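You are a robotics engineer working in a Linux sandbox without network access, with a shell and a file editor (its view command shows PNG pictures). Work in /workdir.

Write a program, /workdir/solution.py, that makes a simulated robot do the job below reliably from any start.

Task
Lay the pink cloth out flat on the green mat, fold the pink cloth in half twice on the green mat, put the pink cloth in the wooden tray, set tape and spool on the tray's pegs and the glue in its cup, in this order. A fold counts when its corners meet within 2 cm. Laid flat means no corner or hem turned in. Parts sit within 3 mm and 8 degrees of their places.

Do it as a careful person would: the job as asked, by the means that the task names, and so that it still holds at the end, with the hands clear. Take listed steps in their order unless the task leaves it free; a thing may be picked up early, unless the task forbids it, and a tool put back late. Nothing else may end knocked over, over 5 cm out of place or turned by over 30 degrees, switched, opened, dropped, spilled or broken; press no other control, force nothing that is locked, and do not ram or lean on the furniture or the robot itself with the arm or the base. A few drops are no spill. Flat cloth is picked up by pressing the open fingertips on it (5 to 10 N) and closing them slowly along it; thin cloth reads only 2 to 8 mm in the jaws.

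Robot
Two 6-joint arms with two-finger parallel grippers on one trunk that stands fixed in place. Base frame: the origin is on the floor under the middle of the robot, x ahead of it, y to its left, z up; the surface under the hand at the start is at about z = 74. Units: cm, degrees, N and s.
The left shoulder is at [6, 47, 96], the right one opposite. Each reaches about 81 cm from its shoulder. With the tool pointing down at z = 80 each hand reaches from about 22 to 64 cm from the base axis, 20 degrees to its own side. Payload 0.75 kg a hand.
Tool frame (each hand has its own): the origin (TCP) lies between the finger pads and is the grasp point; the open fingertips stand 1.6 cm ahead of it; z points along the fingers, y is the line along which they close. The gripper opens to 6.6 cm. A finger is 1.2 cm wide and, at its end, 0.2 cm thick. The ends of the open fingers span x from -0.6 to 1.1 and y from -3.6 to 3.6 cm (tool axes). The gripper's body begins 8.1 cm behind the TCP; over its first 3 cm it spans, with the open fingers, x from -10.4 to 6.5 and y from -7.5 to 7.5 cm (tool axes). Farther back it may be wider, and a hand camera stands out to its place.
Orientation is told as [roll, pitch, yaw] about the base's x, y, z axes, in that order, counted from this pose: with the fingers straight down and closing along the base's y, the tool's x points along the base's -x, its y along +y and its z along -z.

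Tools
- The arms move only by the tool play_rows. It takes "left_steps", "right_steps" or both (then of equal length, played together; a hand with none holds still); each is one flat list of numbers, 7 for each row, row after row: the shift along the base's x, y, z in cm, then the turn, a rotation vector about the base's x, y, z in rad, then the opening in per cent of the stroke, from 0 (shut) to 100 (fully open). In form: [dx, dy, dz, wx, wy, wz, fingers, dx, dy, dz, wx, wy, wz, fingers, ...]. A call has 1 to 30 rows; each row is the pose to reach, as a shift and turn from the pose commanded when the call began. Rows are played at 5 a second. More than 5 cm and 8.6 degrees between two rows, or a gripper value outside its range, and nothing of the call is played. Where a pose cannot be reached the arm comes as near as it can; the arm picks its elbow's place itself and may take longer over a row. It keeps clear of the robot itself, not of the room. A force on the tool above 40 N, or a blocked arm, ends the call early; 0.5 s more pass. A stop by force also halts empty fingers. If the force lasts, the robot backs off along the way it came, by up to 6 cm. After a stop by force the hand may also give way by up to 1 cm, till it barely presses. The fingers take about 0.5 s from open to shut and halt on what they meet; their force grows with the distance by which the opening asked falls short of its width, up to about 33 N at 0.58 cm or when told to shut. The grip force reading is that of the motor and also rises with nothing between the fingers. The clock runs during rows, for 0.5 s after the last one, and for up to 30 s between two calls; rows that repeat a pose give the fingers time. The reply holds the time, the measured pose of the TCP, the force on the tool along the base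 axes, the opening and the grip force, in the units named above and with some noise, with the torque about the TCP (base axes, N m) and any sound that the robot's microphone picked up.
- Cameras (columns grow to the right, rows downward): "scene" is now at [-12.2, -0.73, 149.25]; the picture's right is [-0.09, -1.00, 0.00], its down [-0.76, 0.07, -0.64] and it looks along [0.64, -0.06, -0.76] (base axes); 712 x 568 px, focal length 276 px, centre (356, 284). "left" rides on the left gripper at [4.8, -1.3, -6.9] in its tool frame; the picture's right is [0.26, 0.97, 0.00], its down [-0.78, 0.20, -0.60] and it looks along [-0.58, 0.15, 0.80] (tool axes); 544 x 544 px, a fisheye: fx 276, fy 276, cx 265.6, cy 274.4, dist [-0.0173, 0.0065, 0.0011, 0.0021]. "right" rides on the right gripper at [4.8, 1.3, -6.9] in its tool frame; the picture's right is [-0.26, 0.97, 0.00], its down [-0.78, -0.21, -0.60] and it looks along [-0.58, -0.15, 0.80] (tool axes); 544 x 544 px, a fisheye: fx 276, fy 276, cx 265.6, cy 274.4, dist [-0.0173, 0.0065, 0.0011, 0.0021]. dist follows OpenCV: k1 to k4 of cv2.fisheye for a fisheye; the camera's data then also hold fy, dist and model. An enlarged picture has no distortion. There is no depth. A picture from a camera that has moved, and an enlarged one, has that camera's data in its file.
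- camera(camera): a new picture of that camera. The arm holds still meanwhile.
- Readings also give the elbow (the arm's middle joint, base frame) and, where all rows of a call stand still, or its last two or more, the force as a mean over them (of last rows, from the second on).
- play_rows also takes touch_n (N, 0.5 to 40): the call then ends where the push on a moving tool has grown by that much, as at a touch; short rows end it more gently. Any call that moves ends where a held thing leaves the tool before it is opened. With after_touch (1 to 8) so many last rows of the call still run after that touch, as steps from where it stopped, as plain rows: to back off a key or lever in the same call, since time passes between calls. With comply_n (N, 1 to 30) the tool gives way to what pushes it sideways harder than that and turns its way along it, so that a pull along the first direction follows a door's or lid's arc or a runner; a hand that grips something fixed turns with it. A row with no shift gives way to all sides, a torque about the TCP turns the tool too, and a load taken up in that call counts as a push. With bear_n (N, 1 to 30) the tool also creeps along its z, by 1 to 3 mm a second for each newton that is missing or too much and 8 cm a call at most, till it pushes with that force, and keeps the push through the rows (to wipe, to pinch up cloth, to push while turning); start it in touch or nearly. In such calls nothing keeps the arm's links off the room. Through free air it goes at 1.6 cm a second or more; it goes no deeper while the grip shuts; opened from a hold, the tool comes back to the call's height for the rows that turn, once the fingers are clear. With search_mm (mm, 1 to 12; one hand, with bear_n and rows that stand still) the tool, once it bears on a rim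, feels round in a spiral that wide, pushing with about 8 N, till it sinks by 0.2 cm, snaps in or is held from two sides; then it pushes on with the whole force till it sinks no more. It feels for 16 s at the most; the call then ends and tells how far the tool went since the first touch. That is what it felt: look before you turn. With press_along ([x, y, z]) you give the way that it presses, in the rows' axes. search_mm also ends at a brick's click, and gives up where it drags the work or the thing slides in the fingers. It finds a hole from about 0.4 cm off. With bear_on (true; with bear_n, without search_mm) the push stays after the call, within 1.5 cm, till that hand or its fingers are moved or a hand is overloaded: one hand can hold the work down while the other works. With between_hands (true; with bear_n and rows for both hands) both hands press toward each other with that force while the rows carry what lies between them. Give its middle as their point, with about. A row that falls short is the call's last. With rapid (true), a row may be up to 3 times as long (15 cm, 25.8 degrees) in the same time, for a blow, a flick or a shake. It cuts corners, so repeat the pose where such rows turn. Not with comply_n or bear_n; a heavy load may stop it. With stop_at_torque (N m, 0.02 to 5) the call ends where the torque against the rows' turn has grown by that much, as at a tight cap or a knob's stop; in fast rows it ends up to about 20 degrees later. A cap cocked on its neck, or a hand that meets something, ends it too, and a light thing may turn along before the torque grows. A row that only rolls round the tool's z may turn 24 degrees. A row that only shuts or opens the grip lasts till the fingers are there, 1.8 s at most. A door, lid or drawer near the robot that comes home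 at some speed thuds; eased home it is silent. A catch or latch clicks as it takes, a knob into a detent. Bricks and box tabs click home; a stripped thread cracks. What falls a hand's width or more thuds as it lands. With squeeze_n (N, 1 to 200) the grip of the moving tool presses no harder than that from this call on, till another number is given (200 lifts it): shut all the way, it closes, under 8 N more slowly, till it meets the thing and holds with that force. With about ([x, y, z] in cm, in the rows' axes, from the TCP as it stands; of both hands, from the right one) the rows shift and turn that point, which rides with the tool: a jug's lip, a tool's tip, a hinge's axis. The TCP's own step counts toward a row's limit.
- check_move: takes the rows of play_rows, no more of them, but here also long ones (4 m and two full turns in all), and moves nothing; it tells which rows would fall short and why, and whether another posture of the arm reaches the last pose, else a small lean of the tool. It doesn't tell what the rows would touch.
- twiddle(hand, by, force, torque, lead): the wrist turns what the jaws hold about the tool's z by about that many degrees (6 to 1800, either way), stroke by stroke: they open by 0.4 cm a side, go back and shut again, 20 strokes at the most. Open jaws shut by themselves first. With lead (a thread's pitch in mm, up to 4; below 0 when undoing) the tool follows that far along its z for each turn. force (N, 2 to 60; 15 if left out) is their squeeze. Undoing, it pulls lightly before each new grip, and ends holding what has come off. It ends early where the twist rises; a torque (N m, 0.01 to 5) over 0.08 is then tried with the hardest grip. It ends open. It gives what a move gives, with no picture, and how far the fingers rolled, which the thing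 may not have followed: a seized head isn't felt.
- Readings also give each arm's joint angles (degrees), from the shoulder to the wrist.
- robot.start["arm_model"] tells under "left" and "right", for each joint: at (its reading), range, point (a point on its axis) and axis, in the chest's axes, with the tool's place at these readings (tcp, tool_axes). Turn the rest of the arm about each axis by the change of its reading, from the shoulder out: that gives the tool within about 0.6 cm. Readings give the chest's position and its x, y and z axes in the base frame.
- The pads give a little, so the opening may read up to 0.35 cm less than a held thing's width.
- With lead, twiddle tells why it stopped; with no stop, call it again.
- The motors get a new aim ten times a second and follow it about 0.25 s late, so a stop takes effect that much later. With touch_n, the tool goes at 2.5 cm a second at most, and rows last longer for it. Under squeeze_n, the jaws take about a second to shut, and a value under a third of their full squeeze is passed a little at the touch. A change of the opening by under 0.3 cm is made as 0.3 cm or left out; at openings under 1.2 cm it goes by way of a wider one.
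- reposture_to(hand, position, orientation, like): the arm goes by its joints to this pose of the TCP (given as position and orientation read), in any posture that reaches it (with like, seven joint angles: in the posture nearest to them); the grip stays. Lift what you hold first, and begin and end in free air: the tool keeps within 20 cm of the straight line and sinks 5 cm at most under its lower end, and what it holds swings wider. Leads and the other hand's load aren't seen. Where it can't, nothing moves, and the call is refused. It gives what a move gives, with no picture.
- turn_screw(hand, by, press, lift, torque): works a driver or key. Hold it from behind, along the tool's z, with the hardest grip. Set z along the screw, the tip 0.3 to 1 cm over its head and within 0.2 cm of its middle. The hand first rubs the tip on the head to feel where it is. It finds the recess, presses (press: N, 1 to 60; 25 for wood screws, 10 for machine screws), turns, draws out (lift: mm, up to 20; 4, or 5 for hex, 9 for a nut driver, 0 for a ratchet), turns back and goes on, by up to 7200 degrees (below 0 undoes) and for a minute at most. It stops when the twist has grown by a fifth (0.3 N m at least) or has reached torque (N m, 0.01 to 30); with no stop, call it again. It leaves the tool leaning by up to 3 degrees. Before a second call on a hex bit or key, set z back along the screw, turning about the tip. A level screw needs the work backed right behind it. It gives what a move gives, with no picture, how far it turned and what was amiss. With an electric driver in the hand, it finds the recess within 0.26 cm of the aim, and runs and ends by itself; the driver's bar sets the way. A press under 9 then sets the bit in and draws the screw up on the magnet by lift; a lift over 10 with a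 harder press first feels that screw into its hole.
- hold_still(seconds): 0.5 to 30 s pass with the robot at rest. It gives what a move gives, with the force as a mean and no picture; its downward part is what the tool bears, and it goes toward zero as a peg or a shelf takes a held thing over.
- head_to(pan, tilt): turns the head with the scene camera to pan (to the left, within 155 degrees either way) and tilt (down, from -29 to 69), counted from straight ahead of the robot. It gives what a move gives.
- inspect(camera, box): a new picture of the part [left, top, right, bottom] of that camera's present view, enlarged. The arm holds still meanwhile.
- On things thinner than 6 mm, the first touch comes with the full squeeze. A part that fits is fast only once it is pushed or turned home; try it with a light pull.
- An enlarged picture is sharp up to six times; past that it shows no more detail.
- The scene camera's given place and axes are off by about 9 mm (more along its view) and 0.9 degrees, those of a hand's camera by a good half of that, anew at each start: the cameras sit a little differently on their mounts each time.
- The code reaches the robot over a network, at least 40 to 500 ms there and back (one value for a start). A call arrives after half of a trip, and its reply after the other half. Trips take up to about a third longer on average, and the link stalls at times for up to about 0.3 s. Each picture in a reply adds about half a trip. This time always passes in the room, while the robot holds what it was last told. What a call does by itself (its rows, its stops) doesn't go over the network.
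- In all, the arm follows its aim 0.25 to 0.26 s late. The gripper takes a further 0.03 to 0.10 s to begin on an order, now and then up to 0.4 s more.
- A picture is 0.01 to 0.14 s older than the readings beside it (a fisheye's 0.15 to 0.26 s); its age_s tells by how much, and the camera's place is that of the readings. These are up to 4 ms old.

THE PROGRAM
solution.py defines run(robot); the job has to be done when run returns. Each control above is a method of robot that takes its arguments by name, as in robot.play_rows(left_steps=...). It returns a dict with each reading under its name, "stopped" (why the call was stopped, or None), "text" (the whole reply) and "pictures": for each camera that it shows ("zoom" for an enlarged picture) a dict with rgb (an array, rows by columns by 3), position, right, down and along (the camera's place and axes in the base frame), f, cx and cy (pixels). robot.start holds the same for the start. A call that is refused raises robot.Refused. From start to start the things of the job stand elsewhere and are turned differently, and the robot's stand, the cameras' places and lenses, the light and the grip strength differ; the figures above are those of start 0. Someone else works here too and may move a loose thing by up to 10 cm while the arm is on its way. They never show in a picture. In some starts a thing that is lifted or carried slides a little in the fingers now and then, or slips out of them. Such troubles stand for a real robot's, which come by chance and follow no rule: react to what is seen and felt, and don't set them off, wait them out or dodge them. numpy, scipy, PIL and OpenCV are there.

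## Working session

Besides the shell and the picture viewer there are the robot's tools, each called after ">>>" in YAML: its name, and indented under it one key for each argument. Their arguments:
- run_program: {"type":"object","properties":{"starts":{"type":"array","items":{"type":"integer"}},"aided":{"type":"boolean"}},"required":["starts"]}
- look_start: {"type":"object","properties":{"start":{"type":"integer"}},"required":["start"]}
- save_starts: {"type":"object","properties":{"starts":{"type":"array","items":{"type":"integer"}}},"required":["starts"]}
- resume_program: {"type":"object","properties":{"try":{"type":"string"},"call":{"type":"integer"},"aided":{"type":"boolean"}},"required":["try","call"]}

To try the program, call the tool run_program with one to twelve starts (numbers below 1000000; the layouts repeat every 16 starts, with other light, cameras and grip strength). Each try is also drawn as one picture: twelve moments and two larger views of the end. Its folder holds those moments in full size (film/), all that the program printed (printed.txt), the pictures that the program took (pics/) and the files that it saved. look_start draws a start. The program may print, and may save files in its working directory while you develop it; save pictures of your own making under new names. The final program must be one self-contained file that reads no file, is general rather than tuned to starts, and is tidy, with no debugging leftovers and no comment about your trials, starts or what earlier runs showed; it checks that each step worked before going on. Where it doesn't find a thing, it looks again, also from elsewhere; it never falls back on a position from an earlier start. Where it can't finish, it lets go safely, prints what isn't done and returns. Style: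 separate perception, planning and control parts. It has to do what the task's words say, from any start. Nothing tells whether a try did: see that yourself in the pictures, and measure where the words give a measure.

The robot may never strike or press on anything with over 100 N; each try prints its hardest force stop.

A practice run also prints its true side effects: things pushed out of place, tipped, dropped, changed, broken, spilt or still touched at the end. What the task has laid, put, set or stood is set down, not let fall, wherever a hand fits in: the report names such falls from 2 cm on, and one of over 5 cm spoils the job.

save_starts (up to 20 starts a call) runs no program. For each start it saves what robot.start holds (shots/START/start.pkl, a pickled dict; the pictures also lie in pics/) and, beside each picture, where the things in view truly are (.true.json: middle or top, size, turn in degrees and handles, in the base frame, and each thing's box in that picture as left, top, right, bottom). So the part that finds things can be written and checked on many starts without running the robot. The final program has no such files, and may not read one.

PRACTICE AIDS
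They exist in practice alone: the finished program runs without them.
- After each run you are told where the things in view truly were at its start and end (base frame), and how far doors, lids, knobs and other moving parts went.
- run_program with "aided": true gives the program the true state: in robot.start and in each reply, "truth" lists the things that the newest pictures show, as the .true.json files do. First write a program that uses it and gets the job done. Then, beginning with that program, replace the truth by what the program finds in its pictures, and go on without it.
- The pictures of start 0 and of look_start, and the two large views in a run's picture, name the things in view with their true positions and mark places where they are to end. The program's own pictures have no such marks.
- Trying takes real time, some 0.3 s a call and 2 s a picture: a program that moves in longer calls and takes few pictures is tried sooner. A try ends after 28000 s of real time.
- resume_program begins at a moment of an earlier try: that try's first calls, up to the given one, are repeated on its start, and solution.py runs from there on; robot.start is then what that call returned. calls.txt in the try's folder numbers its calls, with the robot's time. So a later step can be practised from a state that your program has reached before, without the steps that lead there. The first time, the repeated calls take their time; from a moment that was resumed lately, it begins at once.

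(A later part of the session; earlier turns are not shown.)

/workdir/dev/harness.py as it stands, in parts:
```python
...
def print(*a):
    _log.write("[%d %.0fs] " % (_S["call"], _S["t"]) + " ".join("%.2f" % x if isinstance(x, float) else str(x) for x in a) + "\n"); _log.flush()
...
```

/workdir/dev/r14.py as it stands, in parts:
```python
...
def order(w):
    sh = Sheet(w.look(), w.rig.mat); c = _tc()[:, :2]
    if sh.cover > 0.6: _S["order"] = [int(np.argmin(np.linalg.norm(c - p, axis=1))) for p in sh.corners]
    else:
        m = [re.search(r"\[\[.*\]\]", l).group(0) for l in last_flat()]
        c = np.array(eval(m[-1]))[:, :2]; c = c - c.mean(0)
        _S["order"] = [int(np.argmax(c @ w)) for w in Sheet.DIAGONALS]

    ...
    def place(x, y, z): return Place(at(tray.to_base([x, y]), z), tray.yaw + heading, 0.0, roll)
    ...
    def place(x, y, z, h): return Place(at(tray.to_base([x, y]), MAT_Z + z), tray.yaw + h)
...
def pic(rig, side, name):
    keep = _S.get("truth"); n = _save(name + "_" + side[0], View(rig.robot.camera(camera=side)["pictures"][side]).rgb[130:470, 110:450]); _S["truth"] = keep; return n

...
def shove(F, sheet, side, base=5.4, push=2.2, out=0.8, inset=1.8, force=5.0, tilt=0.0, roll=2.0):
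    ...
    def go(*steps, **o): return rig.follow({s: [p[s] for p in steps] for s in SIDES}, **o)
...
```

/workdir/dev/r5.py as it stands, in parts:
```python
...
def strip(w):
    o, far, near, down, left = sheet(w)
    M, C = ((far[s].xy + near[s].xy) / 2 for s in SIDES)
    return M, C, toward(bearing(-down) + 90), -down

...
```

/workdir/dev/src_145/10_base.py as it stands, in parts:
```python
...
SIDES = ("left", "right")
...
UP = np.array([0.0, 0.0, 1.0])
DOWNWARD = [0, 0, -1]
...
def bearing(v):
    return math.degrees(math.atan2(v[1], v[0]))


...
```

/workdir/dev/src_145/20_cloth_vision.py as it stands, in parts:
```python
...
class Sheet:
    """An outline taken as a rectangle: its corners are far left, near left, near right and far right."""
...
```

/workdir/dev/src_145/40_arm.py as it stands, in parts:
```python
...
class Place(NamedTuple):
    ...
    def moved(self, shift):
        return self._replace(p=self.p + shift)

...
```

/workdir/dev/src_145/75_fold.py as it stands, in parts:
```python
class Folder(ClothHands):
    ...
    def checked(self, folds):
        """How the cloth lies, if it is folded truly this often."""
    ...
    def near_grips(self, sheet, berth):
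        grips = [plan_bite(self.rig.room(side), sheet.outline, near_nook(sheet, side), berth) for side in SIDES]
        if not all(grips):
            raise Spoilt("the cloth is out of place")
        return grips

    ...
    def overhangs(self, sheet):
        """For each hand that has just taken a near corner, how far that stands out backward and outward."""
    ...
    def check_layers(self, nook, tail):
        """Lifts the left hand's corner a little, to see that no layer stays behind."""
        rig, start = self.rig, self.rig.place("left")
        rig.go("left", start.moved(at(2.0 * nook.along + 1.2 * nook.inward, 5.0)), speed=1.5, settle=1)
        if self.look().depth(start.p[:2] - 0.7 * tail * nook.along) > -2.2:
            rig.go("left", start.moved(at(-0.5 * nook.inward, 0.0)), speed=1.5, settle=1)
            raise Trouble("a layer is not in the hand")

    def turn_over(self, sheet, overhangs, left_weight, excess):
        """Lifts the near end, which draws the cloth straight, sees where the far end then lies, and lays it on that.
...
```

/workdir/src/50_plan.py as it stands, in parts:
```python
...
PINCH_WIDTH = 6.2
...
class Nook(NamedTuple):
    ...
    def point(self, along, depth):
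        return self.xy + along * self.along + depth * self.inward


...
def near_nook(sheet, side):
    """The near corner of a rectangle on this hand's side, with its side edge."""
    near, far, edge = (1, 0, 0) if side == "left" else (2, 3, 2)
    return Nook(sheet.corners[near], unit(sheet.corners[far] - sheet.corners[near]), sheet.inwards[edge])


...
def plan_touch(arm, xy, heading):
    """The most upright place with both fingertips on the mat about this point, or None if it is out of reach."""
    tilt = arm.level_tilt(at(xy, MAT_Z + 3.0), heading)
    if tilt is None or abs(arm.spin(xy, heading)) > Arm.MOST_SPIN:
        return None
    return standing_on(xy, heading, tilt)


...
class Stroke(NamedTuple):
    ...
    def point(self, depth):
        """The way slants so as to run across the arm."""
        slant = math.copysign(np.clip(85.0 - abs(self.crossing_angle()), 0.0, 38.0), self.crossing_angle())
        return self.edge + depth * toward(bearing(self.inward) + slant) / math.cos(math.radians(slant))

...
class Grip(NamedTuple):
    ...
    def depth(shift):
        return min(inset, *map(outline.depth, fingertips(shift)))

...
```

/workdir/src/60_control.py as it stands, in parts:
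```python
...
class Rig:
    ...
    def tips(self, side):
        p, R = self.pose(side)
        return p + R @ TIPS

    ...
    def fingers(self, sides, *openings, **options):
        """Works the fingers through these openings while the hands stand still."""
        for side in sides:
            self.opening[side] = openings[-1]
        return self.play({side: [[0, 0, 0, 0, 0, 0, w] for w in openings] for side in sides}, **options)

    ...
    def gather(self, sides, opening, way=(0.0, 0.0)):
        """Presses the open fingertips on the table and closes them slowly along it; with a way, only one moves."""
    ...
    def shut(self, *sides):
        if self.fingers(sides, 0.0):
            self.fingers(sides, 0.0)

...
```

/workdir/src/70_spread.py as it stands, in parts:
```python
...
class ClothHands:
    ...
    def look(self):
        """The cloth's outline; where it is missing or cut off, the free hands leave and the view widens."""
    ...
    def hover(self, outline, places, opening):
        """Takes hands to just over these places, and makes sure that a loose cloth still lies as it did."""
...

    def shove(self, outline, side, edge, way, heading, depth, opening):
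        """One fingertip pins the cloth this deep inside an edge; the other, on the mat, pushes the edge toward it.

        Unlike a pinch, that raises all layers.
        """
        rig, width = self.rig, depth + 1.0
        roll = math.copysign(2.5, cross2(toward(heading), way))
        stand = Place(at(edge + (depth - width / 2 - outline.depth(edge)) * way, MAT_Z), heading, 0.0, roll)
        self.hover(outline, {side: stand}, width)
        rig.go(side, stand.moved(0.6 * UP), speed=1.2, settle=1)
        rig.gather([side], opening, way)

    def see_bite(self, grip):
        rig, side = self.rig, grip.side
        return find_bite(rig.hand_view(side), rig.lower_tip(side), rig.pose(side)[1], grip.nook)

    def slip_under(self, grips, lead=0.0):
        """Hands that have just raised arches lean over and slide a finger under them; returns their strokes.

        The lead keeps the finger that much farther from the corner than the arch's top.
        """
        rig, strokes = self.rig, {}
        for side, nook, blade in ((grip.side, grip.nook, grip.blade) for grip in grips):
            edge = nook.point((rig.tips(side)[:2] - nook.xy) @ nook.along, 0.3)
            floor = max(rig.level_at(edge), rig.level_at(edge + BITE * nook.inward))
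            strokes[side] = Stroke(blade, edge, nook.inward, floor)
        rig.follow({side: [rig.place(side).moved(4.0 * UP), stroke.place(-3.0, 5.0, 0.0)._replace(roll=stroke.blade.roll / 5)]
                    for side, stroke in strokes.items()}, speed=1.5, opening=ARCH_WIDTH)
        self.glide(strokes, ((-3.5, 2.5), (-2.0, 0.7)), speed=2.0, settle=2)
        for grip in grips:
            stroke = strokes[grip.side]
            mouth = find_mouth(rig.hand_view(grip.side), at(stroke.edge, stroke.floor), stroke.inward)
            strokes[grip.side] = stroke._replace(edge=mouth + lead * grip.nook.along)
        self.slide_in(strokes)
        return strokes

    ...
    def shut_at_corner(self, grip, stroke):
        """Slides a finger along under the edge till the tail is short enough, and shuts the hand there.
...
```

View /tmp/m.png

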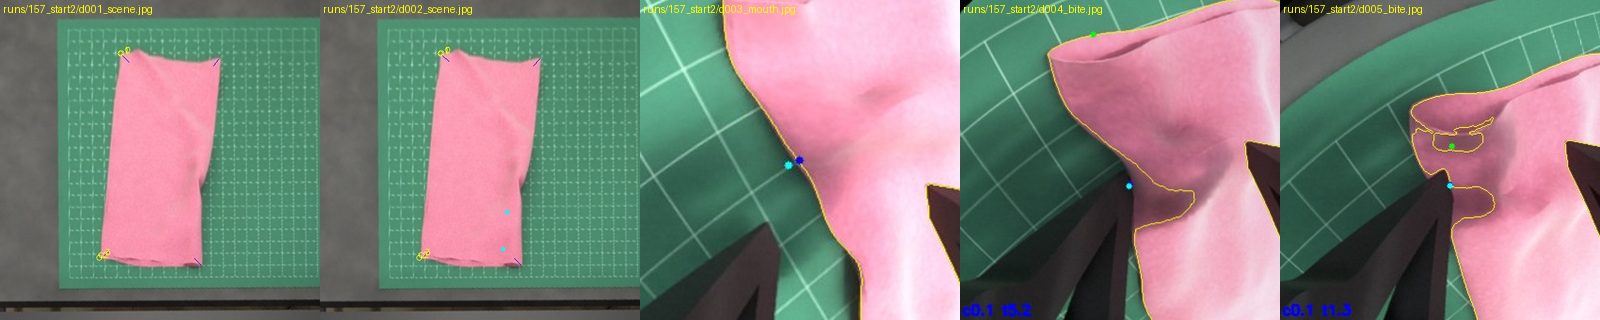

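```bash
cd /workdir; grep -H "folded? 2" runs/*/log.txt | sed -E 's/runs\/([0-9]+_start[0-9]+)\/log.txt:/\1 /; s/cover.*TRUE/TRUE/' | cut -c1-170 | tail -90; ls dev
```

```text
049_start11 [300 810s]   folded? 2 flaw 2.10 TRUE gap 2.9 rel [[-0.7, -1.8, 0.0], [1.8, -2.4, 1.4], [1.8, -1.1, 0.4], [0.6, -2.0, 1.7]]
049_start4 [166 397s]   folded? 2 flaw 4.78 TRUE gap 20.1 rel [[0.9, 0.6, 0.0], [10.7, 3.1, 2.4], [6.8, -16.5, 0.0], [5.2, -15.4, 0.0]]
049_start4 [296 719s]   folded? 2 flaw 2.40 TRUE gap 12.7 rel [[0.4, -2.2, 0.0], [3.1, -3.2, 0.3], [6.2, -12.1, 0.0], [3.6, -14.5, 0.9]]
049_start5 [213 576s]   folded? 2 flaw 0.40 TRUE gap 4.7 rel [[-0.3, -1.4, 0.0], [2.1, -3.5, 0.1], [0.2, -0.0, 0.7], [-0.6, -4.6, 0.0]]
049_start5 [231 611s]   folded? 2 flaw 0.37 TRUE gap 3.3 rel [[0.1, -0.7, 0.5], [2.8, -2.6, 0.5], [0.2, -1.0, 1.4], [0.4, -0.3, 0.3]]
049_start7 [210 552s]   folded? 2 flaw 2.46 TRUE gap 4.1 rel [[-0.9, -1.7, 0.0], [0.7, -2.4, 1.0], [2.0, -0.4, 1.2], [3.1, -2.3, 0.5]]
049_start9 [109 266s]   folded? 2 flaw 7.91 TRUE gap 20.3 rel [[20.8, 5.1, 0.0], [18.0, -5.3, -0.1], [0.8, 2.0, 0.0], [0.8, 1.9, 0.8]]
049_start9 [199 512s]   folded? 2 flaw 3.35 TRUE gap 7.5 rel [[-0.3, -0.9, 0.0], [2.0, -7.6, -0.1], [3.3, -1.2, 0.0], [5.3, -0.9, 0.0]]
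069_start7 [20 232s]   folded? 2 flaw 4.73 TRUE gap 12.7 rel [[-0.2, 0.4, 0.6], [8.4, -0.2, 0.0], [11.7, -3.9, 0.2], [1.7, -5.4, 1.1]]
071_start7 [23 238s]   folded? 2 flaw 15.55 TRUE gap 31.4 rel [[-3.3, -11.3, 0.5], [0.8, 0.6, 0.9], [3.4, -30.7, 1.1], [-6.6, -17.3, 1.1]]
073_start7 [28 244s]   folded? 2 flaw 13.03 TRUE gap 27.2 rel [[-0.2, 0.0, 0.0], [8.4, 7.3, 0.7], [13.9, -19.3, 0.1], [0.4, -9.5, -0.1]]
074_start7 [53 253s]   folded? 2 flaw 11.43 TRUE gap 23.0 rel [[16.4, 1.4, 1.7], [10.2, 2.6, 1.2], [24.5, -15.4, 0.0], [20.4, -13.4, -0.1]]
082_start7 [39 292s]   folded? 2 flaw 2.39 TRUE gap 4.9 rel [[18.7, 0.1, 0.0], [15.6, -1.0, -0.1], [15.9, 3.5, 0.0], [18.8, -0.3, 1.2]]
083_start7 [29 270s]   folded? 2 flaw 1.48 TRUE gap 5.7 rel [[14.1, -2.5, 0.0], [9.9, -2.0, 0.0], [14.5, 0.1, 0.0], [15.3, -3.3, 1.2]]
093_start7 [49 270s]   folded? 2 flaw 10.90 TRUE gap 10.8 rel [[-1.2, -4.7, 1.4], [2.4, -2.2, 0.0], [8.6, -6.8, 0.7], [6.5, -12.1, 0.0]]
094_start7 [47 270s]   folded? 2 flaw 16.32 TRUE gap 30.8 rel [[2.8, 1.2, 0.1], [32.5, -6.6, 1.9], [31.2, -3.0, 0.0], [31.9, -5.9, 1.1]]
100_start7 [32 244s]   folded? 2 flaw 1.59 TRUE gap 4.5 rel [[17.4, 0.2, 0.0], [18.1, -1.1, 0.0], [17.0, -2.7, 0.0], [13.7, -1.9, 0.0]]
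101_start7 [35 250s]   folded? 2 flaw 4.14 TRUE gap 10.9 rel [[14.1, 6.0, 0.0], [21.1, -2.3, 0.0], [20.6, -0.3, 0.1], [13.7, -1.5, -0.1]]
102_start7 [33 254s]   folded? 2 flaw 4.11 TRUE gap 11.3 rel [[10.8, 0.6, 0.0], [17.9, -7.7, 0.0], [17.1, -8.8, 0.6], [12.2, -7.4, 0.0]]
111_start7 [51 284s]   folded? 2 flaw 0.78 TRUE gap 2.1 rel [[17.2, -0.4, 2.2], [17.3, 0.1, 1.9], [17.5, -0.4, 0.5], [16.7, -1.7, 0.9]]
117_start2 [214 569s]   folded? 2 flaw 1.09 TRUE gap 3.4 far-near L [-0.2  0.8  0.3] R [ 1.4  0.1 -0.1] L-R [ 0.9 -2.6  0.2]
119_start10 [252 608s]   folded? 2 flaw 0.91 TRUE gap 2.5 far-near L [-1.3  1.7  0.2] R [ 1.6 -1.7  0. ] L-R [0.8 0.7 0.1]
119_start10 [254 608s]   folded? 2 flaw 0.82 TRUE gap 2.5 far-near L [-1.3  1.7  0.2] R [ 1.6 -1.7  0. ] L-R [0.8 0.7 0.1]
119_start10 [273 644s]   folded? 2 flaw 1.69 TRUE gap 3.1 far-near L [-1.8  2.5  0.2] R [ 1.6 -1.   0. ] L-R [0.9 0.6 0.1]
119_start11 [209 550s]   folded? 2 flaw 1.02 TRUE gap 4.0 far-near L [ 0.2 -1.   0.1] R [-0.7  0.3 -0.1] L-R [-0.2 -3.4  0.2]
119_start11 [212 552s]   folded? 2 flaw 0.97 TRUE gap 4.0 far-near L [ 0.2 -1.   0.1] R [-0.7  0.3 -0.1] L-R [-0.2 -3.4  0.2]
119_start14 [323 809s]   folded? 2 flaw 2.25 TRUE gap 15.9 far-near L [ 9.9 12.2  0.2] R [ 1.5 -0.1  0.1] L-R [-4.3 -6.4  0. ]
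119_start14 [326 811s]   folded? 2 flaw 2.23 TRUE gap 15.9 far-near L [ 9.9 12.2  0.2] R [ 1.5 -0.1  0.1] L-R [-4.3 -6.4  0. ]
119_start4 [180 384s]   folded? 2 flaw 0.92 TRUE gap 3.1 far-near L [-0.3  0.4  1.3] R [ 0.9  0.4 -0.6] L-R [ 2.2 -1.2  0.3]
119_start4 [182 384s]   folded? 2 flaw 0.94 TRUE gap 3.1 far-near L [-0.3  0.4  1.3] R [ 0.9  0.4 -0.6] L-R [ 2.2 -1.2  0.3]
119_start8 [181 394s]   folded? 2 flaw 1.27 TRUE gap 1.4 far-near L [-0.8 -0.2  0.2] R [ 1.2 -0.5 -0.1] L-R [-0.1  0.6  0.3]
119_start8 [184 396s]   folded? 2 flaw 1.26 TRUE gap 1.4 far-near L [-0.8 -0.2  0.2] R [ 1.2 -0.5 -0.1] L-R [-0.1  0.6  0.3]
119_start8 [203 430s]   folded? 2 flaw 2.21 TRUE gap 3.5 far-near L [-1.4  1.9  0. ] R [-0.3  2.7 -0.1] L-R [ 0.9 -0.7 -0.1]
120_start8 [29 333s]   folded? 2 flaw 0.43 TRUE gap 2.4 far-near L [-0.5 -0.6  0.1] R [ 0.6 -0.5  0. ] L-R [ 1.8 -0.8  0.1]
120_start8 [39 351s]   folded? 2 flaw 0.58 TRUE gap 2.6 far-near L [-1.  -2.1  0.4] R [0.8 0.2 0. ] L-R [1.  0.7 0.2]
120_start8 [58 384s]   folded? 2 flaw 1.78 TRUE gap 2.6 far-near L [-0.3 -2.5  0.3] R [0.5 0.3 0. ] L-R [1.2 0.7 0.2]
121_start13 [29 370s]   folded? 2 flaw 0.89 TRUE gap 17.2 far-near L [-16.6  -4.4   1. ] R [ 0.9 -0.6  0. ] L-R [-7.9 -2.6  0.7]
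121_start13 [39 388s]   folded? 2 flaw 10.17 TRUE gap 20.0 far-near L [ -4.8 -19.4   0.8] R [1.1 0.4 0. ] L-R [-1.7 -9.5  0.6]
129_start13 [62 437s]   folded? 2 flaw 7.75 rough 0.05 TRUE gap 11.3 far-near L [-0.4  0.3  2.2] R [ 1.5 -0.6 -0.1] L-R [  2.5 -10.4   1. ]
131_start13 [38 377s]   folded? 2 flaw 0.35 rough 0.00 TRUE gap 1.5 far-near L [-1.  -0.4  0.2] R [ 1.  -0.6  0. ] L-R [-0.5  0.1  0.2]
131_start13 [48 395s]   folded? 2 flaw 0.38 rough 0.01 TRUE gap 1.6 far-near L [-0.1 -1.1  0.1] R [ 0.9  0.8 -0.1] L-R [-0.3 -0.4  0.2]
131_start13 [67 428s]   folded? 2 flaw 3.19 rough 0.19 TRUE gap 3.7 far-near L [ 0.8 -3.5  0.1] R [ 0.3  0.4 -0.1] L-R [ 0.7 -1.6  0.2]
132_start8 [38 346s]   folded? 2 flaw 1.08 rough 0.11 TRUE gap 1.4 far-near L [-0.9  0.1  0.1] R [ 1.  -0.5  0. ] L-R [-0.5  0.   0.2]
132_start8 [48 366s]   folded? 2 flaw 1.71 rough 0.10 TRUE gap 2.0 far-near L [-0.6 -1.3  0. ] R [0.5 1.  0. ] L-R [-0.4 -0.6  0.1]
132_start8 [67 399s]   folded? 2 flaw 3.00 rough 0.09 TRUE gap 3.8 far-near L [-1.3 -2.7 -0.1] R [0.4 1.  0. ] L-R [-0.7 -1.6  0.1]
139_start13 [23 410s]   folded? 2 flaw 1.99 rough 0.10 TRUE gap 2.6 far-near L [ 2.6  0.4 -0.3] R [-0.5  0.9 -0.1] L-R [-0.7  0.1  0. ]
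140_start13 [23 417s]   folded? 2 flaw 2.83 rough 0.06 TRUE gap 2.2 far-near L [-0.6  2.1 -0.3] R [-0.9 -0.6 -0.2] L-R [ 0.1 -0.7  0.1]
141_start0 [297 747s]   folded? 2 flaw 6.86 rough 0.09 TRUE gap 10.8 far-near L [-1.1  0.5 -0.2] R [ 1.4  0.4 -1.4] L-R [ 4.6 -9.  -0.6]
141_start1 [307 737s]   folded? 2 flaw 1.12 rough 0.03 TRUE gap 2.8 far-near L [1.  1.6 1. ] R [-0.3 -1.  -0.3] L-R [-1.  -1.   0.9]
141_start2 [193 452s]   folded? 2 flaw 2.06 rough 0.19 TRUE gap 1.9 far-near L [ 0.3 -0.2  0.1] R [-0.1  1.1 -0.4] L-R [-0.4 -1.2  0.2]
141_start6 [248 580s]   folded? 2 flaw 0.63 rough 0.01 TRUE gap 1.3 far-near L [-0.8  0.3  0.6] R [ 1.  -0.6  0. ] L-R [-0.2  0.   0.3]
141_start7 [166 372s]   folded? 2 flaw 0.61 rough 0.01 TRUE gap 2.2 far-near L [-0.8  0.2  0.3] R [ 1.  -1.3  0.4] L-R [ 0.7 -0.5  0.6]
141_start9 [242 563s]   folded? 2 flaw 0.85 rough 0.07 TRUE gap 1.8 far-near L [ 1.2 -1.   0.1] R [1.6 0.6 0.1] L-R [0.4 0.3 0.1]
145_start10 [204 393s]   folded? 2 flaw 0.51 rough 0.03 TRUE gap 2.8 far-near L [-1.1 -1.1  2.2] R [ 0.4  0.2 -0.1] L-R [ 0.8 -1.2  1. ]
145_start2 [191 372s]   folded? 2 flaw 1.48 rough 0.08 TRUE gap 2.3 far-near L [-0.1  1.9  0. ] R [ 1.2 -0.8 -0.1] L-R [ 1.2 -0.1  0.1]
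147_start2 [43 362s]   folded? 2 flaw 0.67 rough 0.11 TRUE gap 4.9 far-near L [-0.7 -2.4 -2. ] R [-0.2  0.3 -0.1] L-R [-1.6 -3.2  1.1]
155_start2 [30 358s]   folded? 2 flaw 1.96 rough 0.04 TRUE gap 6.5 far-near L [3. 0. 0.] R [ 2.6 -2.6  0.4] L-R [-3.4  0.5 -0.2]
a1.py
a2.py
a3.py
a4.py
a5.py
a6.py
arch.py
b1.py
bites.py
brief.py
build.sh
cam.py
covers.py
e1.py
e2.py
e3.py
e4.py
f1.py
grid.py
h1.py
harness.py
hooks.py
last.sh
lib0.py
load.py
m1.py
m2.py
m3.py
m4.py
m5.py
m6.py
m7.py
mock.py
mont.py
mouths.py
moved.py
p1.py
p2.py
queue
r1.py
r10.py
r11.py
r12.py
r13.py
r14.py
r2.py
r3.py
r4.py
r5.py
r6.py
r7.py
r8.py
r9.py
slides.py
src_118
src_119
src_141
src_142
src_145
t1.py
t2.py
t3.py
t4.py
t5.py
t6.py
t7.py
t8.py
t9.py
```

```bash
cd /workdir; ls dev/src_119; sed -n '/^class Folder/,/^class Stower/p' dev/src_119/*.py | head -120; for r in runs/117_start* runs/119_start* runs/141_start* runs/145_start*; do awk -v r=$r '/STAGE turn_strip/{f=1} /STAGE find_diagonal|STAGE lay_from_end|folded\? 2/{f=0} f&&/take \[|layers depth|folding:/{print r, $0}' $r/log.txt | sed -E 's/array\(\[([^]]*)\]\)/\1/g' | cut -c6-190; done
```

```text
10_base.py
20_cloth_vision.py
30_part_vision.py
40_arm.py
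50_plan.py
55_part_plan.py
60_control.py
70_spread.py
75_fold.py
90_parts.py
95_job.py
class Folder(ClothHands):
    """Folds the open cloth into a strip, and the strip into a packet."""
    CREASE_BITE = 1.5            # from a scooped crease to the fingertips

    def __init__(self, rig, patience):
        super().__init__(rig)
        self.patience = patience

    def checked(self, folds):
        """How the cloth lies, if it is folded truly this often."""
        sheet = Sheet(self.look(), self.rig.mat)
        if (sheet.flaw_as_folded(folds) if folds else sheet.flaw_as_open() / 1.7) > self.patience:
            raise Spoilt(f"the cloth does not lie true after {folds} folds")
        return sheet

    def attempt(self, step, folds):
        """Does a step on the cloth, which is folded this often; again after a mishap that left it so."""
        for _ in range(4):
            sheet = self.checked(folds)
            try:
                return step(sheet)
            except Trouble as trouble:
                print("folding:", trouble)
                self.put_down()
        raise Spoilt("the cloth could not be picked up")

    def run(self):
        self.attempt(self.fold_once, 0)
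        self.attempt(self.fold_again, 1)
        if self.checked(2).extent > MAT_HALF:
            raise Spoilt("the folded cloth is not on the mat")

    def take_near_corners(self, sheet, sides, layers):
        grips = [plan_bite(self.rig.room(side), sheet.outline, near_nook(sheet, side), layers=layers) for side in sides]
        if sheet.extent > MAT_HALF or not all(grips):
            raise Spoilt("the cloth is out of place")
        if not self.take(sheet.outline, grips, 4.0 + 2.0 * layers):
            raise Trouble("a corner is not in the hand")

    def fold_once(self, sheet):
        self.take_near_corners(sheet, SIDES, 1)
        self.turn_over(sheet, BITE)
        self.release(*SIDES)

    def fold_again(self, strip):
        """Turns the strip lengthwise, takes its near end by the faces, and turns that over onto the far end."""
        goal = room_on_mat(self.rig.mat, (46.5, -3.0), (CLOTH / 2, CLOTH / 4))
        if norm(strip.corners.mean(0) - goal) > 2.0 or strip.sides[0] < strip.sides[1]:
            self.turn_strip(strip, goal)
            strip = self.checked(1)
        self.take_near_corners(strip, ["left"], 2)
        self.take_crease_end(strip)
        self.turn_over(strip, self.CREASE_BITE)
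        self.release("right", park=False, gap=2.2)
        self.release("left", park=False, gap=1.4)
        self.rig.park(*SIDES)

    def turn_strip(self, strip, goal):
        """Shut fingertips press lightly on the strip and slide it to the goal, its crease to the right."""
        rig, middle, k = self.rig, strip.corners.mean(0), int(strip.sides[0] > strip.sides[1])
        way = bearing(strip.middles[k] - strip.middles[k + 2]) % 360.0

        def places(u, heights):
            now = way + u * (180.0 + rig.mat.yaw - way)
            return {side: Place(at(middle + u * (goal - middle) + SIGN[side] * (11.0 + 0.3 * u) * toward(now), z),
                                now - (260.0 if side == "left" else 90.0)) for side, z in zip(SIDES, heights)}

        self.hover(strip.outline, places(0.0, [MAT_Z] * 2), 0.0)
        rig.follow({side: [place] for side, place in places(0.0, [MAT_Z + 0.9] * 2).items()}, speed=1.2, settle=1)
        pressing = dict(bear_n=2.0, press_along=DOWNWARD)
        rig.fingers(SIDES, *[0.0] * 8, **pressing)
        steps = [places(u, [rig.tips(side)[2] for side in SIDES]) for u in np.linspace(0.0, 1.0, 7)[1:]]
        rig.follow({side: [step[side] for step in steps] for side in SIDES}, speed=1.3, **pressing)
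        rig.park(*SIDES)

    def take_crease_end(self, strip):
        outline, nook = self.look(), near_nook(strip, "right")
        point = Sheet(outline, self.rig.mat).corners[2] + (TAIL + 0.2) * nook.along
        self.scoop(outline, point - outline.depth(point) * nook.inward, nook.inward, 35.0, 2.5)
        if not self.rig.holds("right"):
            raise Trouble("the crease is not in the hand")

    def turn_over(self, sheet, right_bite):
        """Lifts the near end, which draws the cloth straight, sees where the far end then lies, and lays it on that."""
        rig, ahead = self.rig, toward(self.rig.mat.yaw)
        pair = LeaningPair(rig, ahead)
        pair.span = min(sheet.sides[1], CLOTH) - BITE - right_bite + 0.6

        def far_end(sheet):
            """The bar's middle and heading with the held corners on the far ones."""
            left = unit(sheet.corners[0] - sheet.corners[3])
            heading = bearing(left) - 90.0
            return sheet.middles[3] - TAIL * toward(heading) + (right_bite - BITE) / 2 * left, heading

        goal, heading = far_end(sheet)
        raised = goal - (CLOTH - 3.0) * toward(heading)
        pair.follow(pair.places(pair.middle, 4.0, 10.0), pair.places((pair.middle + raised) / 2, 9.5, 40.0, heading),
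                    pair.places(raised, 15.0, 70.0, heading), speed=1.7, settle=2)
        goal, pair.heading = far_end(Sheet(self.look(), rig.mat))
        pair.set_down(goal, ((13.0, 13.0, 100.0), (7.0, 9.5, 125.0)))


class Stower(ClothHands):
117_start2 [199 537s]   take [('left', 'B-45/-3', 35.39,  2.9 , -94, 0, 0.7)] -> True [0.2, 0.0]
119_start10 [231 569s]   take [('left', 'B-45/-6', 35.68,  3.53, -97, 0, 0.4)] -> True [0.19, 0.0]
119_start11 [188 507s]   take [('left', 'B-45/-5', 37.77,  3.25, -95, 0, 0.3)] -> True [0.22, 0.0]
119_start13 [152 348s]   take [('left', 'B-45/-4', 37.56,  2.36, -95, 0, 0.3)] -> True [0.2, 0.0]
119_start13 [160 361s] folding: the crease is not in the hand
119_start13 [175 394s]   take [('left', 'B-45/-6', 37.07,  2.84, -97, 0, 0.3)] -> True [0.21, 1.2]
119_start13 [181 403s] folding: stopped in row 6 (right hand): the force on the tool passed its limit at 40 N (the readings are from after the stop); the commanded pose is now the measu
119_start13 [197 437s]   take [('left', 'B-45/-4', 33.5 ,  3.14, -95, 0, 0.3)] -> True [0.17, 3.5]
119_start13 [204 447s] folding: the crease is not in the hand
119_start13 [227 498s]   take [('left', 'B-45/0', 35.82,  2.69, -90, 0, 0.2)] -> True [0.16, 0.0]
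119_start13 [234 508s] folding: the crease is not in the hand
119_start14 [302 770s]   take [('left', 'B-45/-7', 35.16,  1.52, -97, 0, 0.3)] -> True [0.16, 0.0]
119_start4 [136 300s]   take [('left', 'B-45/-10', 38.14,  2.2 , -101, 0, 0.3)] -> False [0.0, 0.0]
119_start4 [136 300s] folding: a corner is not in the hand
119_start4 [159 349s]   take [('left', 'B-45/-2', 35.89,  3.17, -93, 0, 0.2)] -> True [0.22, 0.0]
119_start6 [265 694s]   take [('left', 'B-45/-7', 38.35,  2.72, -97, 0, 0.6)] -> True [0.21, 0.0]
119_start6 [274 708s] folding: the crease is not in the hand
119_start6 [289 744s]   take [('left', 'B-45/-8', 34.87,  4.13, -99, 0, 0.4)] -> True [0.2, 1.2]
119_start6 [295 754s] folding: stopped in row 6 (right hand): the force on the tool passed its limit at 40 N (the readings are from after the stop); the commanded pose is now the measur
119_start8 [136 311s]   take [('left', 'B-45/-5', 38.01,  2.93, -95, 0, 0.3)] -> True [0.15, 0.0]
119_start8 [144 324s] folding: the crease is not in the hand
119_start8 [160 358s]   take [('left', 'B-45/0', 33.4 ,  2.87, -91, 0, 0.3)] -> True [0.22, 1.21]
141_start0 [260 672s]   take [('left', 'B-45/-3', 37.37,  3.53, -94, 33, 0.5), ('right', 'B+45/-3', 36.08, -9.68, 86, 33, 0.3)] -> False [0.19, 0.0]
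141_start0 [260 672s] folding: a corner is not in the hand
141_start0 [278 718s]   take [('left', 'B-45/-2', 34.53,  3.05, -93, 33, 0.5), ('right', 'B+36/-5', 33.24, -9.28, 84, 33, 1.0)] -> True [0.23, 0.23]
141_start0 [282 721s]   layers depth -3.98
141_start1 [288 713s]   take [('left', 'B-45/-1', 36.76,  3.65, -92, 33, 0.4), ('right', 'B+45/-1', 36.09, -9.55, 89, 33, 0.2)] -> True [0.34, 0.18]
141_start1 [292 715s]   layers depth -4.70
141_start14 [354 859s]   take [('left', 'B-45/-5', 37.18,  3.64, -95, 33, 0.6), ('right', 'B+36/-4', 35.8 , -9.53, 85, 33, 0.7)] -> True [0.2, 0.18]
141_start14 [358 861s]   layers depth -0.25
141_start14 [359 863s] folding: a layer is not in the hand
141_start14 [378 911s] folding: stopped in row 3 (left hand): the force on the tool passed its limit at 40 N (the readings are from after the stop); the commanded pose is now the measur
141_start14 [395 954s]   take [('left', 'B-45/0', 37.21,  3.12, -90, 33, 1.0), ('right', 'B+36/-2', 36.06, -9.13, 87, 33, 1.0)] -> True [0.18, 0.34]
141_start14 [399 956s]   layers depth 2.85
141_start14 [400 959s] folding: a layer is not in the hand
141_start14 [425 1014s]   take [('left', 'B-45/3', 35.57,  3.1 , -87, 33, 0.6), ('right', 'B+45/0', 34.85, -9.18, 91, 33, 0.4)] -> False [0.22, 0.0]
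141_start14 [425 1014s] folding: a corner is not in the hand
141_start2 [174 426s]   take [('left', 'B-45/-3', 37.43,  4.02, -93, 33, 0.5), ('right', 'B+36/-3', 36.32, -9.28, 87, 33, 0.7)] -> True [0.21, 0.2]
141_start2 [178 428s]   layers depth -3.29
141_start6 [229 554s]   take [('left', 'B-45/-9', 38.7 ,  4.69, -100, 33, 0.3), ('right', 'B+36/-7', 36.29, -8.25, 82, 33, 1.4)] -> True [0.18, 1.02]
141_start6 [233 556s]   layers depth -4.13
141_start7 [147 346s]   take [('left', 'B-45/-3', 37.02,  3.59, -94, 33, 0.5), ('right', 'B+36/-3', 36.42, -9.53, 86, 33, 1.5)] -> True [0.21, 0.18]
141_start7 [151 349s]   layers depth -4.38
141_start9 [223 537s]   take [('left', 'B-45/-2', 36.53,  3.92, -93, 33, 0.3), ('right', 'B+36/-2', 35.42, -9.18, 87, 33, 0.7)] -> True [0.19, 0.22]
141_start9 [227 539s]   layers depth -4.44
145_start0 [193 420s]   take [('left', 'B-45/-2', 37.25,  3.78, -93, 33, 0.4), ('right', 'B+45/-2', 35.9, -9.3, 88, 33, 0.4)] -> False [0.15, 0.0]
145_start0 [193 420s] folding: a corner is not in the hand
145_start10 [185 360s]   take [('left', 'B-45/-11', 38.84,  4.22, -102, 33, 0.3), ('right', 'B+36/-11', 35.82, -8.54, 79, 33, 1.2)] -> True [0.22, 0.21]
145_start10 [189 363s]   layers depth -4.66
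145_start12 [188 387s]   take [('left', 'B-45/-7', 37.94,  4.3 , -98, 33, 0.5), ('right', 'B+36/-7', 35.81, -8.8 , 82, 33, 1.3)] -> False [0.0, 4.22]
145_start12 [188 387s] folding: a corner is not in the hand
145_start15 [236 520s]   take [('left', 'B-45/-5', 37.75,  3.58, -96, 33, 0.5), ('right', 'B+36/-4', 35.83, -9.65, 85, 33, 0.7)] -> False [0.22, 0.0]
145_start15 [236 520s] folding: a corner is not in the hand
145_start2 [172 345s]   take [('left', 'B-45/-5', 37.47,  3.72, -96, 33, 0.4), ('right', 'B+36/-7', 36.91, -8.71, 83, 33, 1.0)] -> True [0.21, 0.22]
145_start2 [176 347s]   layers depth -3.35
145_start2 [352 699s]   take [('left', 'B-45/-3', 37.17,  4.19, -93, 33, 0.7), ('right', 'B+36/-2', 36.13, -9.11, 87, 33, 0.7)] -> False [0.21, 0.0]
145_start2 [352 699s] folding: a corner is not in the hand
145_start4 [339 686s]   take [('left', 'B-45/-7', 37.72,  3.98, -98, 33, 0.3), ('right', 'B+36/-6', 35.49, -9.05, 83, 33, 0.7)] -> True [0.14, 0.18]
145_start4 [343 687s]   layers depth -0.13
145_start4 [344 690s] folding: a layer is not in the hand
145_start4 [370 730s]   take [('left', 'B-45/-7', 35.19,  3.76, -97, 33, 0.4), ('right', 'B+36/-10', 32.53, -7.78, 80, 33, 0.6)] -> True [0.22, 0.18]
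145_start4 [374 732s]   layers depth -2.05
145_start4 [375 734s] folding: a layer is not in the hand
145_start5 [421 878s]   take [('left', 'B-45/-3', 37.52,  4.  , -94, 33, 0.7), ('right', 'B+36/-4', 36.23, -9.07, 86, 33, 0.9)] -> True [0.16, 0.35]
145_start5 [425 880s]   layers depth 0.32
145_start5 [426 883s] folding: a layer is not in the hand
145_start5 [454 938s]   take [('left', 'B-45/0', 33.07,  3.19, -91, 33, 0.6), ('right', 'B+36/-3', 32.76, -9.06, 87, 33, 1.5)] -> True [0.16, 0.22]
145_start5 [458 940s]   layers depth 0.57
145_start5 [459 942s] folding: a layer is not in the hand
145_start7 [260 540s]   take [('left', 'B-45/-3', 37.23,  3.84, -93, 33, 0.4), ('right', 'B+36/-3', 35.49, -9.12, 87, 33, 0.7)] -> True [0.13, 0.26]
145_start7 [264 542s]   layers depth 0.07
145_start7 [265 544s] folding: a layer is not in the hand
```

```bash
cd /workdir; sed -n '/def take(self/,/def lift/p' dev/src_119/70_spread.py; sed -n '/^def plan_bite/,/^def corner/p' dev/src_119/50_plan.py; sed -n '/def gather/,/def shut/p' dev/src_119/60_control.py; grep -n "^[A-Z_]* = " dev/src_119/50_plan.py; sed -n '/def take(self/,/def slide_round/p' dev/src_141/70_spread.py
```

```text
    def take(self, outline, grips, force=6.0):
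        """Takes the cloth with these grips, which are of one kind; tells whether all their hands hold it."""
        rig, sides = self.rig, [grip.side for grip in grips]
        self.hover(outline, {grip.side: grip.stand for grip in grips}, PINCH_WIDTH)
        rig.follow({grip.side: [grip.stand.moved(0.5 * UP)] for grip in grips}, speed=1.2, settle=1)
        if grips[0].blade is None:
            rig.gather(sides, force)
            return self.lift(sides, 3.0)
        rig.gather(sides, force, ARCH_WIDTH)
        self.slip_under(grips)
        return all(rig.holds(side) for side in sides)

    def slip_under(self, grips):
        """Hands that have just raised arches lean over, slide a finger under them, go on to the corners, and shut."""
        rig, depth, strokes = self.rig, BITE + 0.3, {}
        for grip in grips:
            edge = grip.nook.point((rig.tips(grip.side)[:2] - grip.nook.xy) @ grip.nook.along, 0.3)
            strokes[grip.side] = Stroke(grip.blade, edge, grip.nook.inward, rig.level_at(edge))

        def corners(height, width):
            return {grip.side: grip.blade.place(grip.nook.point(grip.tail, depth), strokes[grip.side].floor - MAT_Z + height, width)
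                    for grip in grips}

        rig.follow({side: [rig.place(side).moved(4.0 * UP), stroke.place(-3.0, 5.0, 0.0)._replace(roll=stroke.blade.roll / 5)]
                    for side, stroke in strokes.items()}, speed=1.5)
        self.slide_in(strokes, BLADE_WIDTH)
        rig.follow({side: [strokes[side].place(depth - 0.3, 0.6, BLADE_WIDTH), place]
                    for side, place in corners(0.7, BLADE_WIDTH).items()}, speed=0.8, settle=1)
        rig.follow({side: [place, corners(0.8, 1.0)[side]] for side, place in corners(0.8, 2.0).items()}, opening=2.0, speed=0.8)
        rig.shut(*strokes)

    def slide_in(self, strokes, width):
        """The lower fingers come down before the edge and cross it along the floor; if one catches, a little higher."""
        def paths(*steps):
            return {side: [stroke.place(depth, height, width) for depth, height in steps] for side, stroke in strokes.items()}

        self.rig.follow(paths((-3.5, 2.5), (-2.0, 0.6)), opening=width, speed=2.0, settle=2)
        if self.rig.follow(paths((-1.4, SKIM), (0.7, SKIM)), speed=0.5, touch_n=22.0, may_stop=True):
            self.rig.follow(paths((0.7, SKIM + 0.35)), speed=0.5)

    def scoop(self, outline, point, inward, roll, depth):
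        """The right hand, leaning back, slides its lower finger under a crease to this depth at this point, and shuts."""
        rig = self.rig
        stroke = Stroke(blade_toward(rig.arms["right"], bearing(inward), roll), point, inward, rig.level_at(point))
        stroke = stroke._replace(edge=2 * point + depth * inward - stroke.point(depth))
        self.hover(outline, {"right": stroke.place(-3.5, 0.0, self.SCOOP_WIDTH)}, self.SCOOP_WIDTH)
        self.slide_in({"right": stroke}, self.SCOOP_WIDTH)
        rig.go("right", stroke.place(depth, 0.4, self.SCOOP_WIDTH), speed=0.6, settle=1)
        rig.shut("right")

    def lift(self, sides, height):
def plan_bite(room, outline, nook, berth=None, tail=TAIL, layers=1, either_way=False):
    """The grip on a nook's edge by its faces, or None. The hand leans to its own side, unless either way will do."""
    berth = berth or ARCH_BERTH
    arch = plan_pinch(room, outline, nook, berth, ARCH_INSET + 1.1 * (layers - 1), (0, 180, 15, -15, 165, -165))
    if arch is None or outline.depth(nook.point(berth, -3.0)) > -1.5:
        return None
    tail = next((t for t in np.arange(tail, berth, 0.3) if outline.depth(nook.point(t, BITE)) > 1.3), berth)
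    own = -SIGN[arch.side]
    rolls = [own * LEAN, own * (LEAN - 9.0)] + [-own * LEAN, -own * (LEAN - 9.0), own * (LEAN - 15.0)] * either_way
    for swing, roll in itertools.product((0.0, 15.0, -15.0, 30.0, -30.0), rolls):
        blade = blade_toward(room.arm, bearing(nook.inward) + swing, roll)
        mouth, corner = blade.place(nook.point(berth, -2.0), 0.1, BLADE_WIDTH), blade.place(nook.point(tail, BITE), 0.6, 1.0)
        rising = [corner.moved(9.0 * u * UP)._replace(roll=(1.0 - u) * roll) for u in (0.3, 0.6, 1.0)]
        if (room.arm.can_take(corner, *rising) and room.arm.can_take(mouth)
                and min(room.hand_clearance(place, BLADE_WIDTH) for place in (mouth, corner)) > 0.3):
            return arch._replace(blade=blade, tail=tail).costing(abs(swing) / 30.0 + (LEAN - abs(roll)) / 20.0)
    return None


def corner_grips(room, outline, corner, tail, cost):
    def gather(self, sides, force, opening=0.0):
        """Presses the open fingertips on the table and closes them slowly along it."""
        width = self.opening[sides[0]]
        closing = np.linspace(width, opening, 1 + math.ceil((width - opening) / 0.9))
        if self.fingers(sides, *[width] * 11, *closing, opening, opening, bear_n=force, press_along=DOWNWARD):
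            self.fingers(sides, opening, opening)

    def shut(self, *sides):
5:PINCH_WIDTH = 6.2
6:ARCH_WIDTH = 3.4                 # the fingers close to this to raise an arch
7:BLADE_WIDTH = 4.2                # their opening while one of them slips under it
8:ARCH_BERTH = 5.5                 # from a corner to the arch
9:ARCH_INSET = 2.4                 # from the edge to the fingertips that raise it
10:PINCH_BERTH = 8.0                # a pinch that is nearer to a corner may leave it curled
11:BITE = 2.4                       # from the edge to the fingertips that hold it
12:TAIL = 2.0                       # from the corner, along the edge, to fingertips that hold it by its faces
13:LOOSE_TAIL = 3.0                 # the same at the corner of a flap, which may be curled
14:ASKEW_TAIL = 7.0                 # the same where a diagonal is to be missed, so that the other corners hang apart
15:LEAN = 45.0
16:SKIM = 0.1                       # how high over the floor a sliding finger is told to be
    def take(self, outline, grips, arch_width=ARCH_WIDTH):
        """Takes the cloth with these grips, which are of one kind; tells whether all their hands hold it."""
        rig, sides = self.rig, [grip.side for grip in grips]
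        self.hover(outline, {grip.side: grip.stand for grip in grips}, PINCH_WIDTH)
        rig.follow({grip.side: [grip.stand.moved(0.5 * UP)] for grip in grips}, speed=1.2, settle=1)
        if grips[0].blade is None:
            rig.gather(sides, 0.0)
            return self.lift(sides, 3.0)
        rig.gather(sides, arch_width)
        self.slip_under(grips)
        return all(rig.holds(side) for side in sides)

    def slip_under(self, grips):
        """Hands that have just raised arches lean over, slide a finger under them, go on to the corners, and shut.

        They go to their corners in turn, since together they would drag the cloth along.
        """
        rig, depth, strokes = self.rig, BITE + 0.3, {}
        for grip in grips:
            edge = grip.nook.point((rig.tips(grip.side)[:2] - grip.nook.xy) @ grip.nook.along, 0.3)
            strokes[grip.side] = Stroke(grip.blade, edge, grip.nook.inward, rig.level_at(edge))
        rig.follow({side: [rig.place(side).moved(4.0 * UP), stroke.place(-3.0, 5.0, 0.0)._replace(roll=stroke.blade.roll / 5)]
                    for side, stroke in strokes.items()}, speed=1.5, opening=ARCH_WIDTH)
        self.slide_in(strokes, BLADE_WIDTH)
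        rig.follow({side: [stroke.place(depth - 0.6, 0.5, BLADE_WIDTH)] for side, stroke in strokes.items()}, speed=0.8)
        for grip in grips:
            corner, floor = grip.nook.point(grip.tail, depth), strokes[grip.side].floor - MAT_Z
            rig.go(grip.side, grip.blade.place(corner, floor + 0.6, BLADE_WIDTH), speed=0.8, settle=1)
            rig.go(grip.side, *[grip.blade.place(corner, floor + 0.8, width) for width in (2.0, 1.0)], opening=2.0, speed=0.8)
            rig.shut(grip.side)

    def slide_in(self, strokes, width):
        """The lower fingers come down before the edge and cross it along the floor; if one catches, a little higher."""
        def paths(*steps):
            return {side: [stroke.place(depth, height, width) for depth, height in steps] for side, stroke in strokes.items()}

        rig = self.rig
        rig.follow(paths((-3.5, 2.5), (-2.0, 0.8)), opening=width, speed=2.0, settle=2)
        if rig.follow(paths((-1.4, SKIM), (0.7, SKIM)), speed=0.5, touch_n=22.0, may_stop=True):
            rig.follow({side: [rig.place(side).moved(0.6 * UP), *path] for side, path in paths((0.7, SKIM + 0.3)).items()},
                       speed=0.5)

    def slide_round(self, outline, places):
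```

```bash
cd /workdir; python3 - <<'EOF'
import re
p='src/60_control.py'; s=open(p).read()
a=s.index("    def gather(self"); b=s.index("    def shut(self")
s=s[:a]+'''    def gather(self, sides, opening, force=6.0):
        """Presses the open fingertips on the table and closes them slowly along it."""
        width = self.opening[sides[0]]
        closing = np.linspace(width, opening, 1 + math.ceil((width - opening) / 0.9))
        if self.fingers(sides, *[width] * 11, *closing, opening, opening, bear_n=force, press_along=DOWNWARD):
            self.fingers(sides, opening, opening)

'''+s[b:]
open(p,'w').write(s)
p='src/70_spread.py'; s=open(p).read()
a=s.index("    def shove(self"); b=s.index("    def see_bite")
s=s[:a]+s[b:]
s=s.replace('''    def slip_under(self, grips, lead=0.0):
        """Hands that have just raised arches lean over and slide a finger under them; returns their strokes.

        The lead keeps the finger that much farther from the corner than the arch's top.
        """''','''    def slip_under(self, grips):
        """Hands that have just raised arches lean over and slide a finger under them; returns their strokes."""''').replace("edge=mouth + lead * grip.nook.along","edge=mouth")
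open(p,'w').write(s)
EOF
cat >> dev/r14.py <<'EOF'

def up_take(F, strip, grip, berth, inset, force, width, lift=0.0):
    rig, side, nook = F.rig, grip.side, grip.nook
    p = nook.point(berth, inset); p = p + (inset - strip.outline.depth(p)) * nook.inward
    stand = plan_touch(rig.arms[side], p, bearing(nook.inward))
    F.hover(strip.outline, {side: stand}, PINCH_WIDTH)
    rig.go(side, stand.moved(0.5 * UP), speed=1.2, settle=1)
    rig.gather([side], width, force); print("   gathered", side, pic(rig, side, "gathered"), rig.tips(side) - stand.p, rig.width(side))
    if lift: rig.go(side, rig.place(side).moved(lift * UP), speed=1.0, settle=1); print("   lifted", rig.width(side))
    if width < 1.8: rig.fingers([side], 2.2)
    r = F.shut_at_corner(grip, F.slip_under([grip])[side]); print("  took", side, r, rig.width(side))
    return r

def exp_up(F, L=(6.5, 3.5, 8.0, 2.8), R=(6.0, 1.5, 8.0, 0.8), fold=True):
    rig = F.rig; order(F); strip = Sheet(F.look(), rig.mat)
    grips = dict(zip(SIDES, F.near_grips(strip, 6.0)))
    ok = up_take(F, strip, grips["left"], *L)
    if ok:
        start = rig.place("left"); nook = near_nook(strip, "left")
        try: F.check_layers(nook, 2.0); rig.go("left", start, speed=1.5, settle=1)
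        except Trouble as t: print(t); ok = False
    ok = up_take(F, strip, grips["right"], *R) and ok
    o = F.overhangs(strip)
    if ok and fold: F.turn_over(strip, o, 0.8, (0.6, 0.0)); F.checked(2)
EOF
dev/build.sh r14; printf '145 exp_up(F)\n145 exp_up(F, L=(7.5,3.5,8.0,2.8), R=(6.0, 2.0, 8.0, 0.0, 1.5))\n' > dev/queue
```

```text
(no output)
```

>>> resume_program:
  try: "145_start2"
  call: 151
  aided: true

```text
start 2: the program ran to its end; ended at 394 s after 54 calls; force stops 0; side effects: none; picture: runs/158_start2/film.png
truly, at the start (base frame, cm): pink cloth middle [48.4, 31.3, 76.6], its own corners [[42.0, 41.1, 74.6], [41.3, 31.9, 75.2], [39.2, 21.7, 75.8], [56.8, 34.5, 74.1]], 26% lying open; green mat top [49.0, -10.0, 74.2], turned -90.0 degrees; wooden tray top [56.0, -47.0, 74.5], turned -90.0 degrees; narrow green tape roll middle [30.1, -37.9, 74.8], turned 178.0 degrees; copper wire spool middle [27.9, -45.9, 76.0], turned -173.0 degrees; small white glue bottle middle [29.2, -61.4, 78.7], turned -124.0 degrees; wooden tray middle [51.5, -47.0, 75.7], turned -90.0 degrees
truly, at the end (base frame, cm): pink cloth middle [46.2, -4.9, 74.5], its own corners [[54.2, 3.5, 74.4], [54.6, 3.2, 74.3], [55.2, 2.8, 74.5], [55.0, 2.6, 74.4]], 26% lying open; green mat top [49.0, -10.0, 74.2], turned -90.0 degrees; wooden tray top [56.0, -47.0, 74.5], turned -90.0 degrees; narrow green tape roll middle [30.1, -37.9, 74.8], turned 178.0 degrees; copper wire spool middle [27.9, -45.9, 76.0], turned -173.0 degrees; small white glue bottle middle [29.2, -61.4, 78.7], turned -124.0 degrees; wooden tray middle [51.5, -47.0, 75.7], turned -90.0 degrees
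EXC              ~~~~~~~~~^^^
  File "solution.py", line 1900, in checked
    raise Spoilt(f"the cloth does not lie true after {folds} folds")
<run_path>.Spoilt: the cloth does not lie true after 2 folds
```

>>> resume_program:
  try: "145_start2"
  call: 151
  aided: true

```text
start 2: the program ran to its end; ended at 402 s after 55 calls; force stops 0; side effects: none; picture: runs/159_start2/film.png
truly, at the start (base frame, cm): pink cloth middle [48.4, 31.3, 76.6], its own corners [[42.0, 41.1, 74.6], [41.3, 31.9, 75.2], [39.2, 21.7, 75.8], [56.8, 34.5, 74.1]], 26% lying open; green mat top [49.0, -10.0, 74.2], turned -90.0 degrees; wooden tray top [56.0, -47.0, 74.5], turned -90.0 degrees; narrow green tape roll middle [30.1, -37.9, 74.8], turned 178.0 degrees; copper wire spool middle [27.9, -45.9, 76.0], turned -173.0 degrees; small white glue bottle middle [29.2, -61.4, 78.7], turned -124.0 degrees; wooden tray middle [51.5, -47.0, 75.7], turned -90.0 degrees
truly, at the end (base frame, cm): pink cloth middle [46.3, -4.4, 74.6], its own corners [[55.5, 2.5, 74.4], [55.7, 2.5, 74.3], [55.6, 2.4, 74.5], [56.1, 1.0, 74.8]], 25% lying open; green mat top [49.0, -10.0, 74.2], turned -90.0 degrees; wooden tray top [56.0, -47.0, 74.5], turned -90.0 degrees; narrow green tape roll middle [30.1, -37.9, 74.8], turned 178.0 degrees; copper wire spool middle [27.9, -45.9, 76.0], turned -173.0 degrees; small white glue bottle middle [29.2, -61.4, 78.7], turned -124.0 degrees; wooden tray middle [51.5, -47.0, 75.7], turned -90.0 degrees
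EXC              ~~~~~~~~~^^^
  File "solution.py", line 1900, in checked
    raise Spoilt(f"the cloth does not lie true after {folds} folds")
<run_path>.Spoilt: the cloth does not lie true after 2 folds
```

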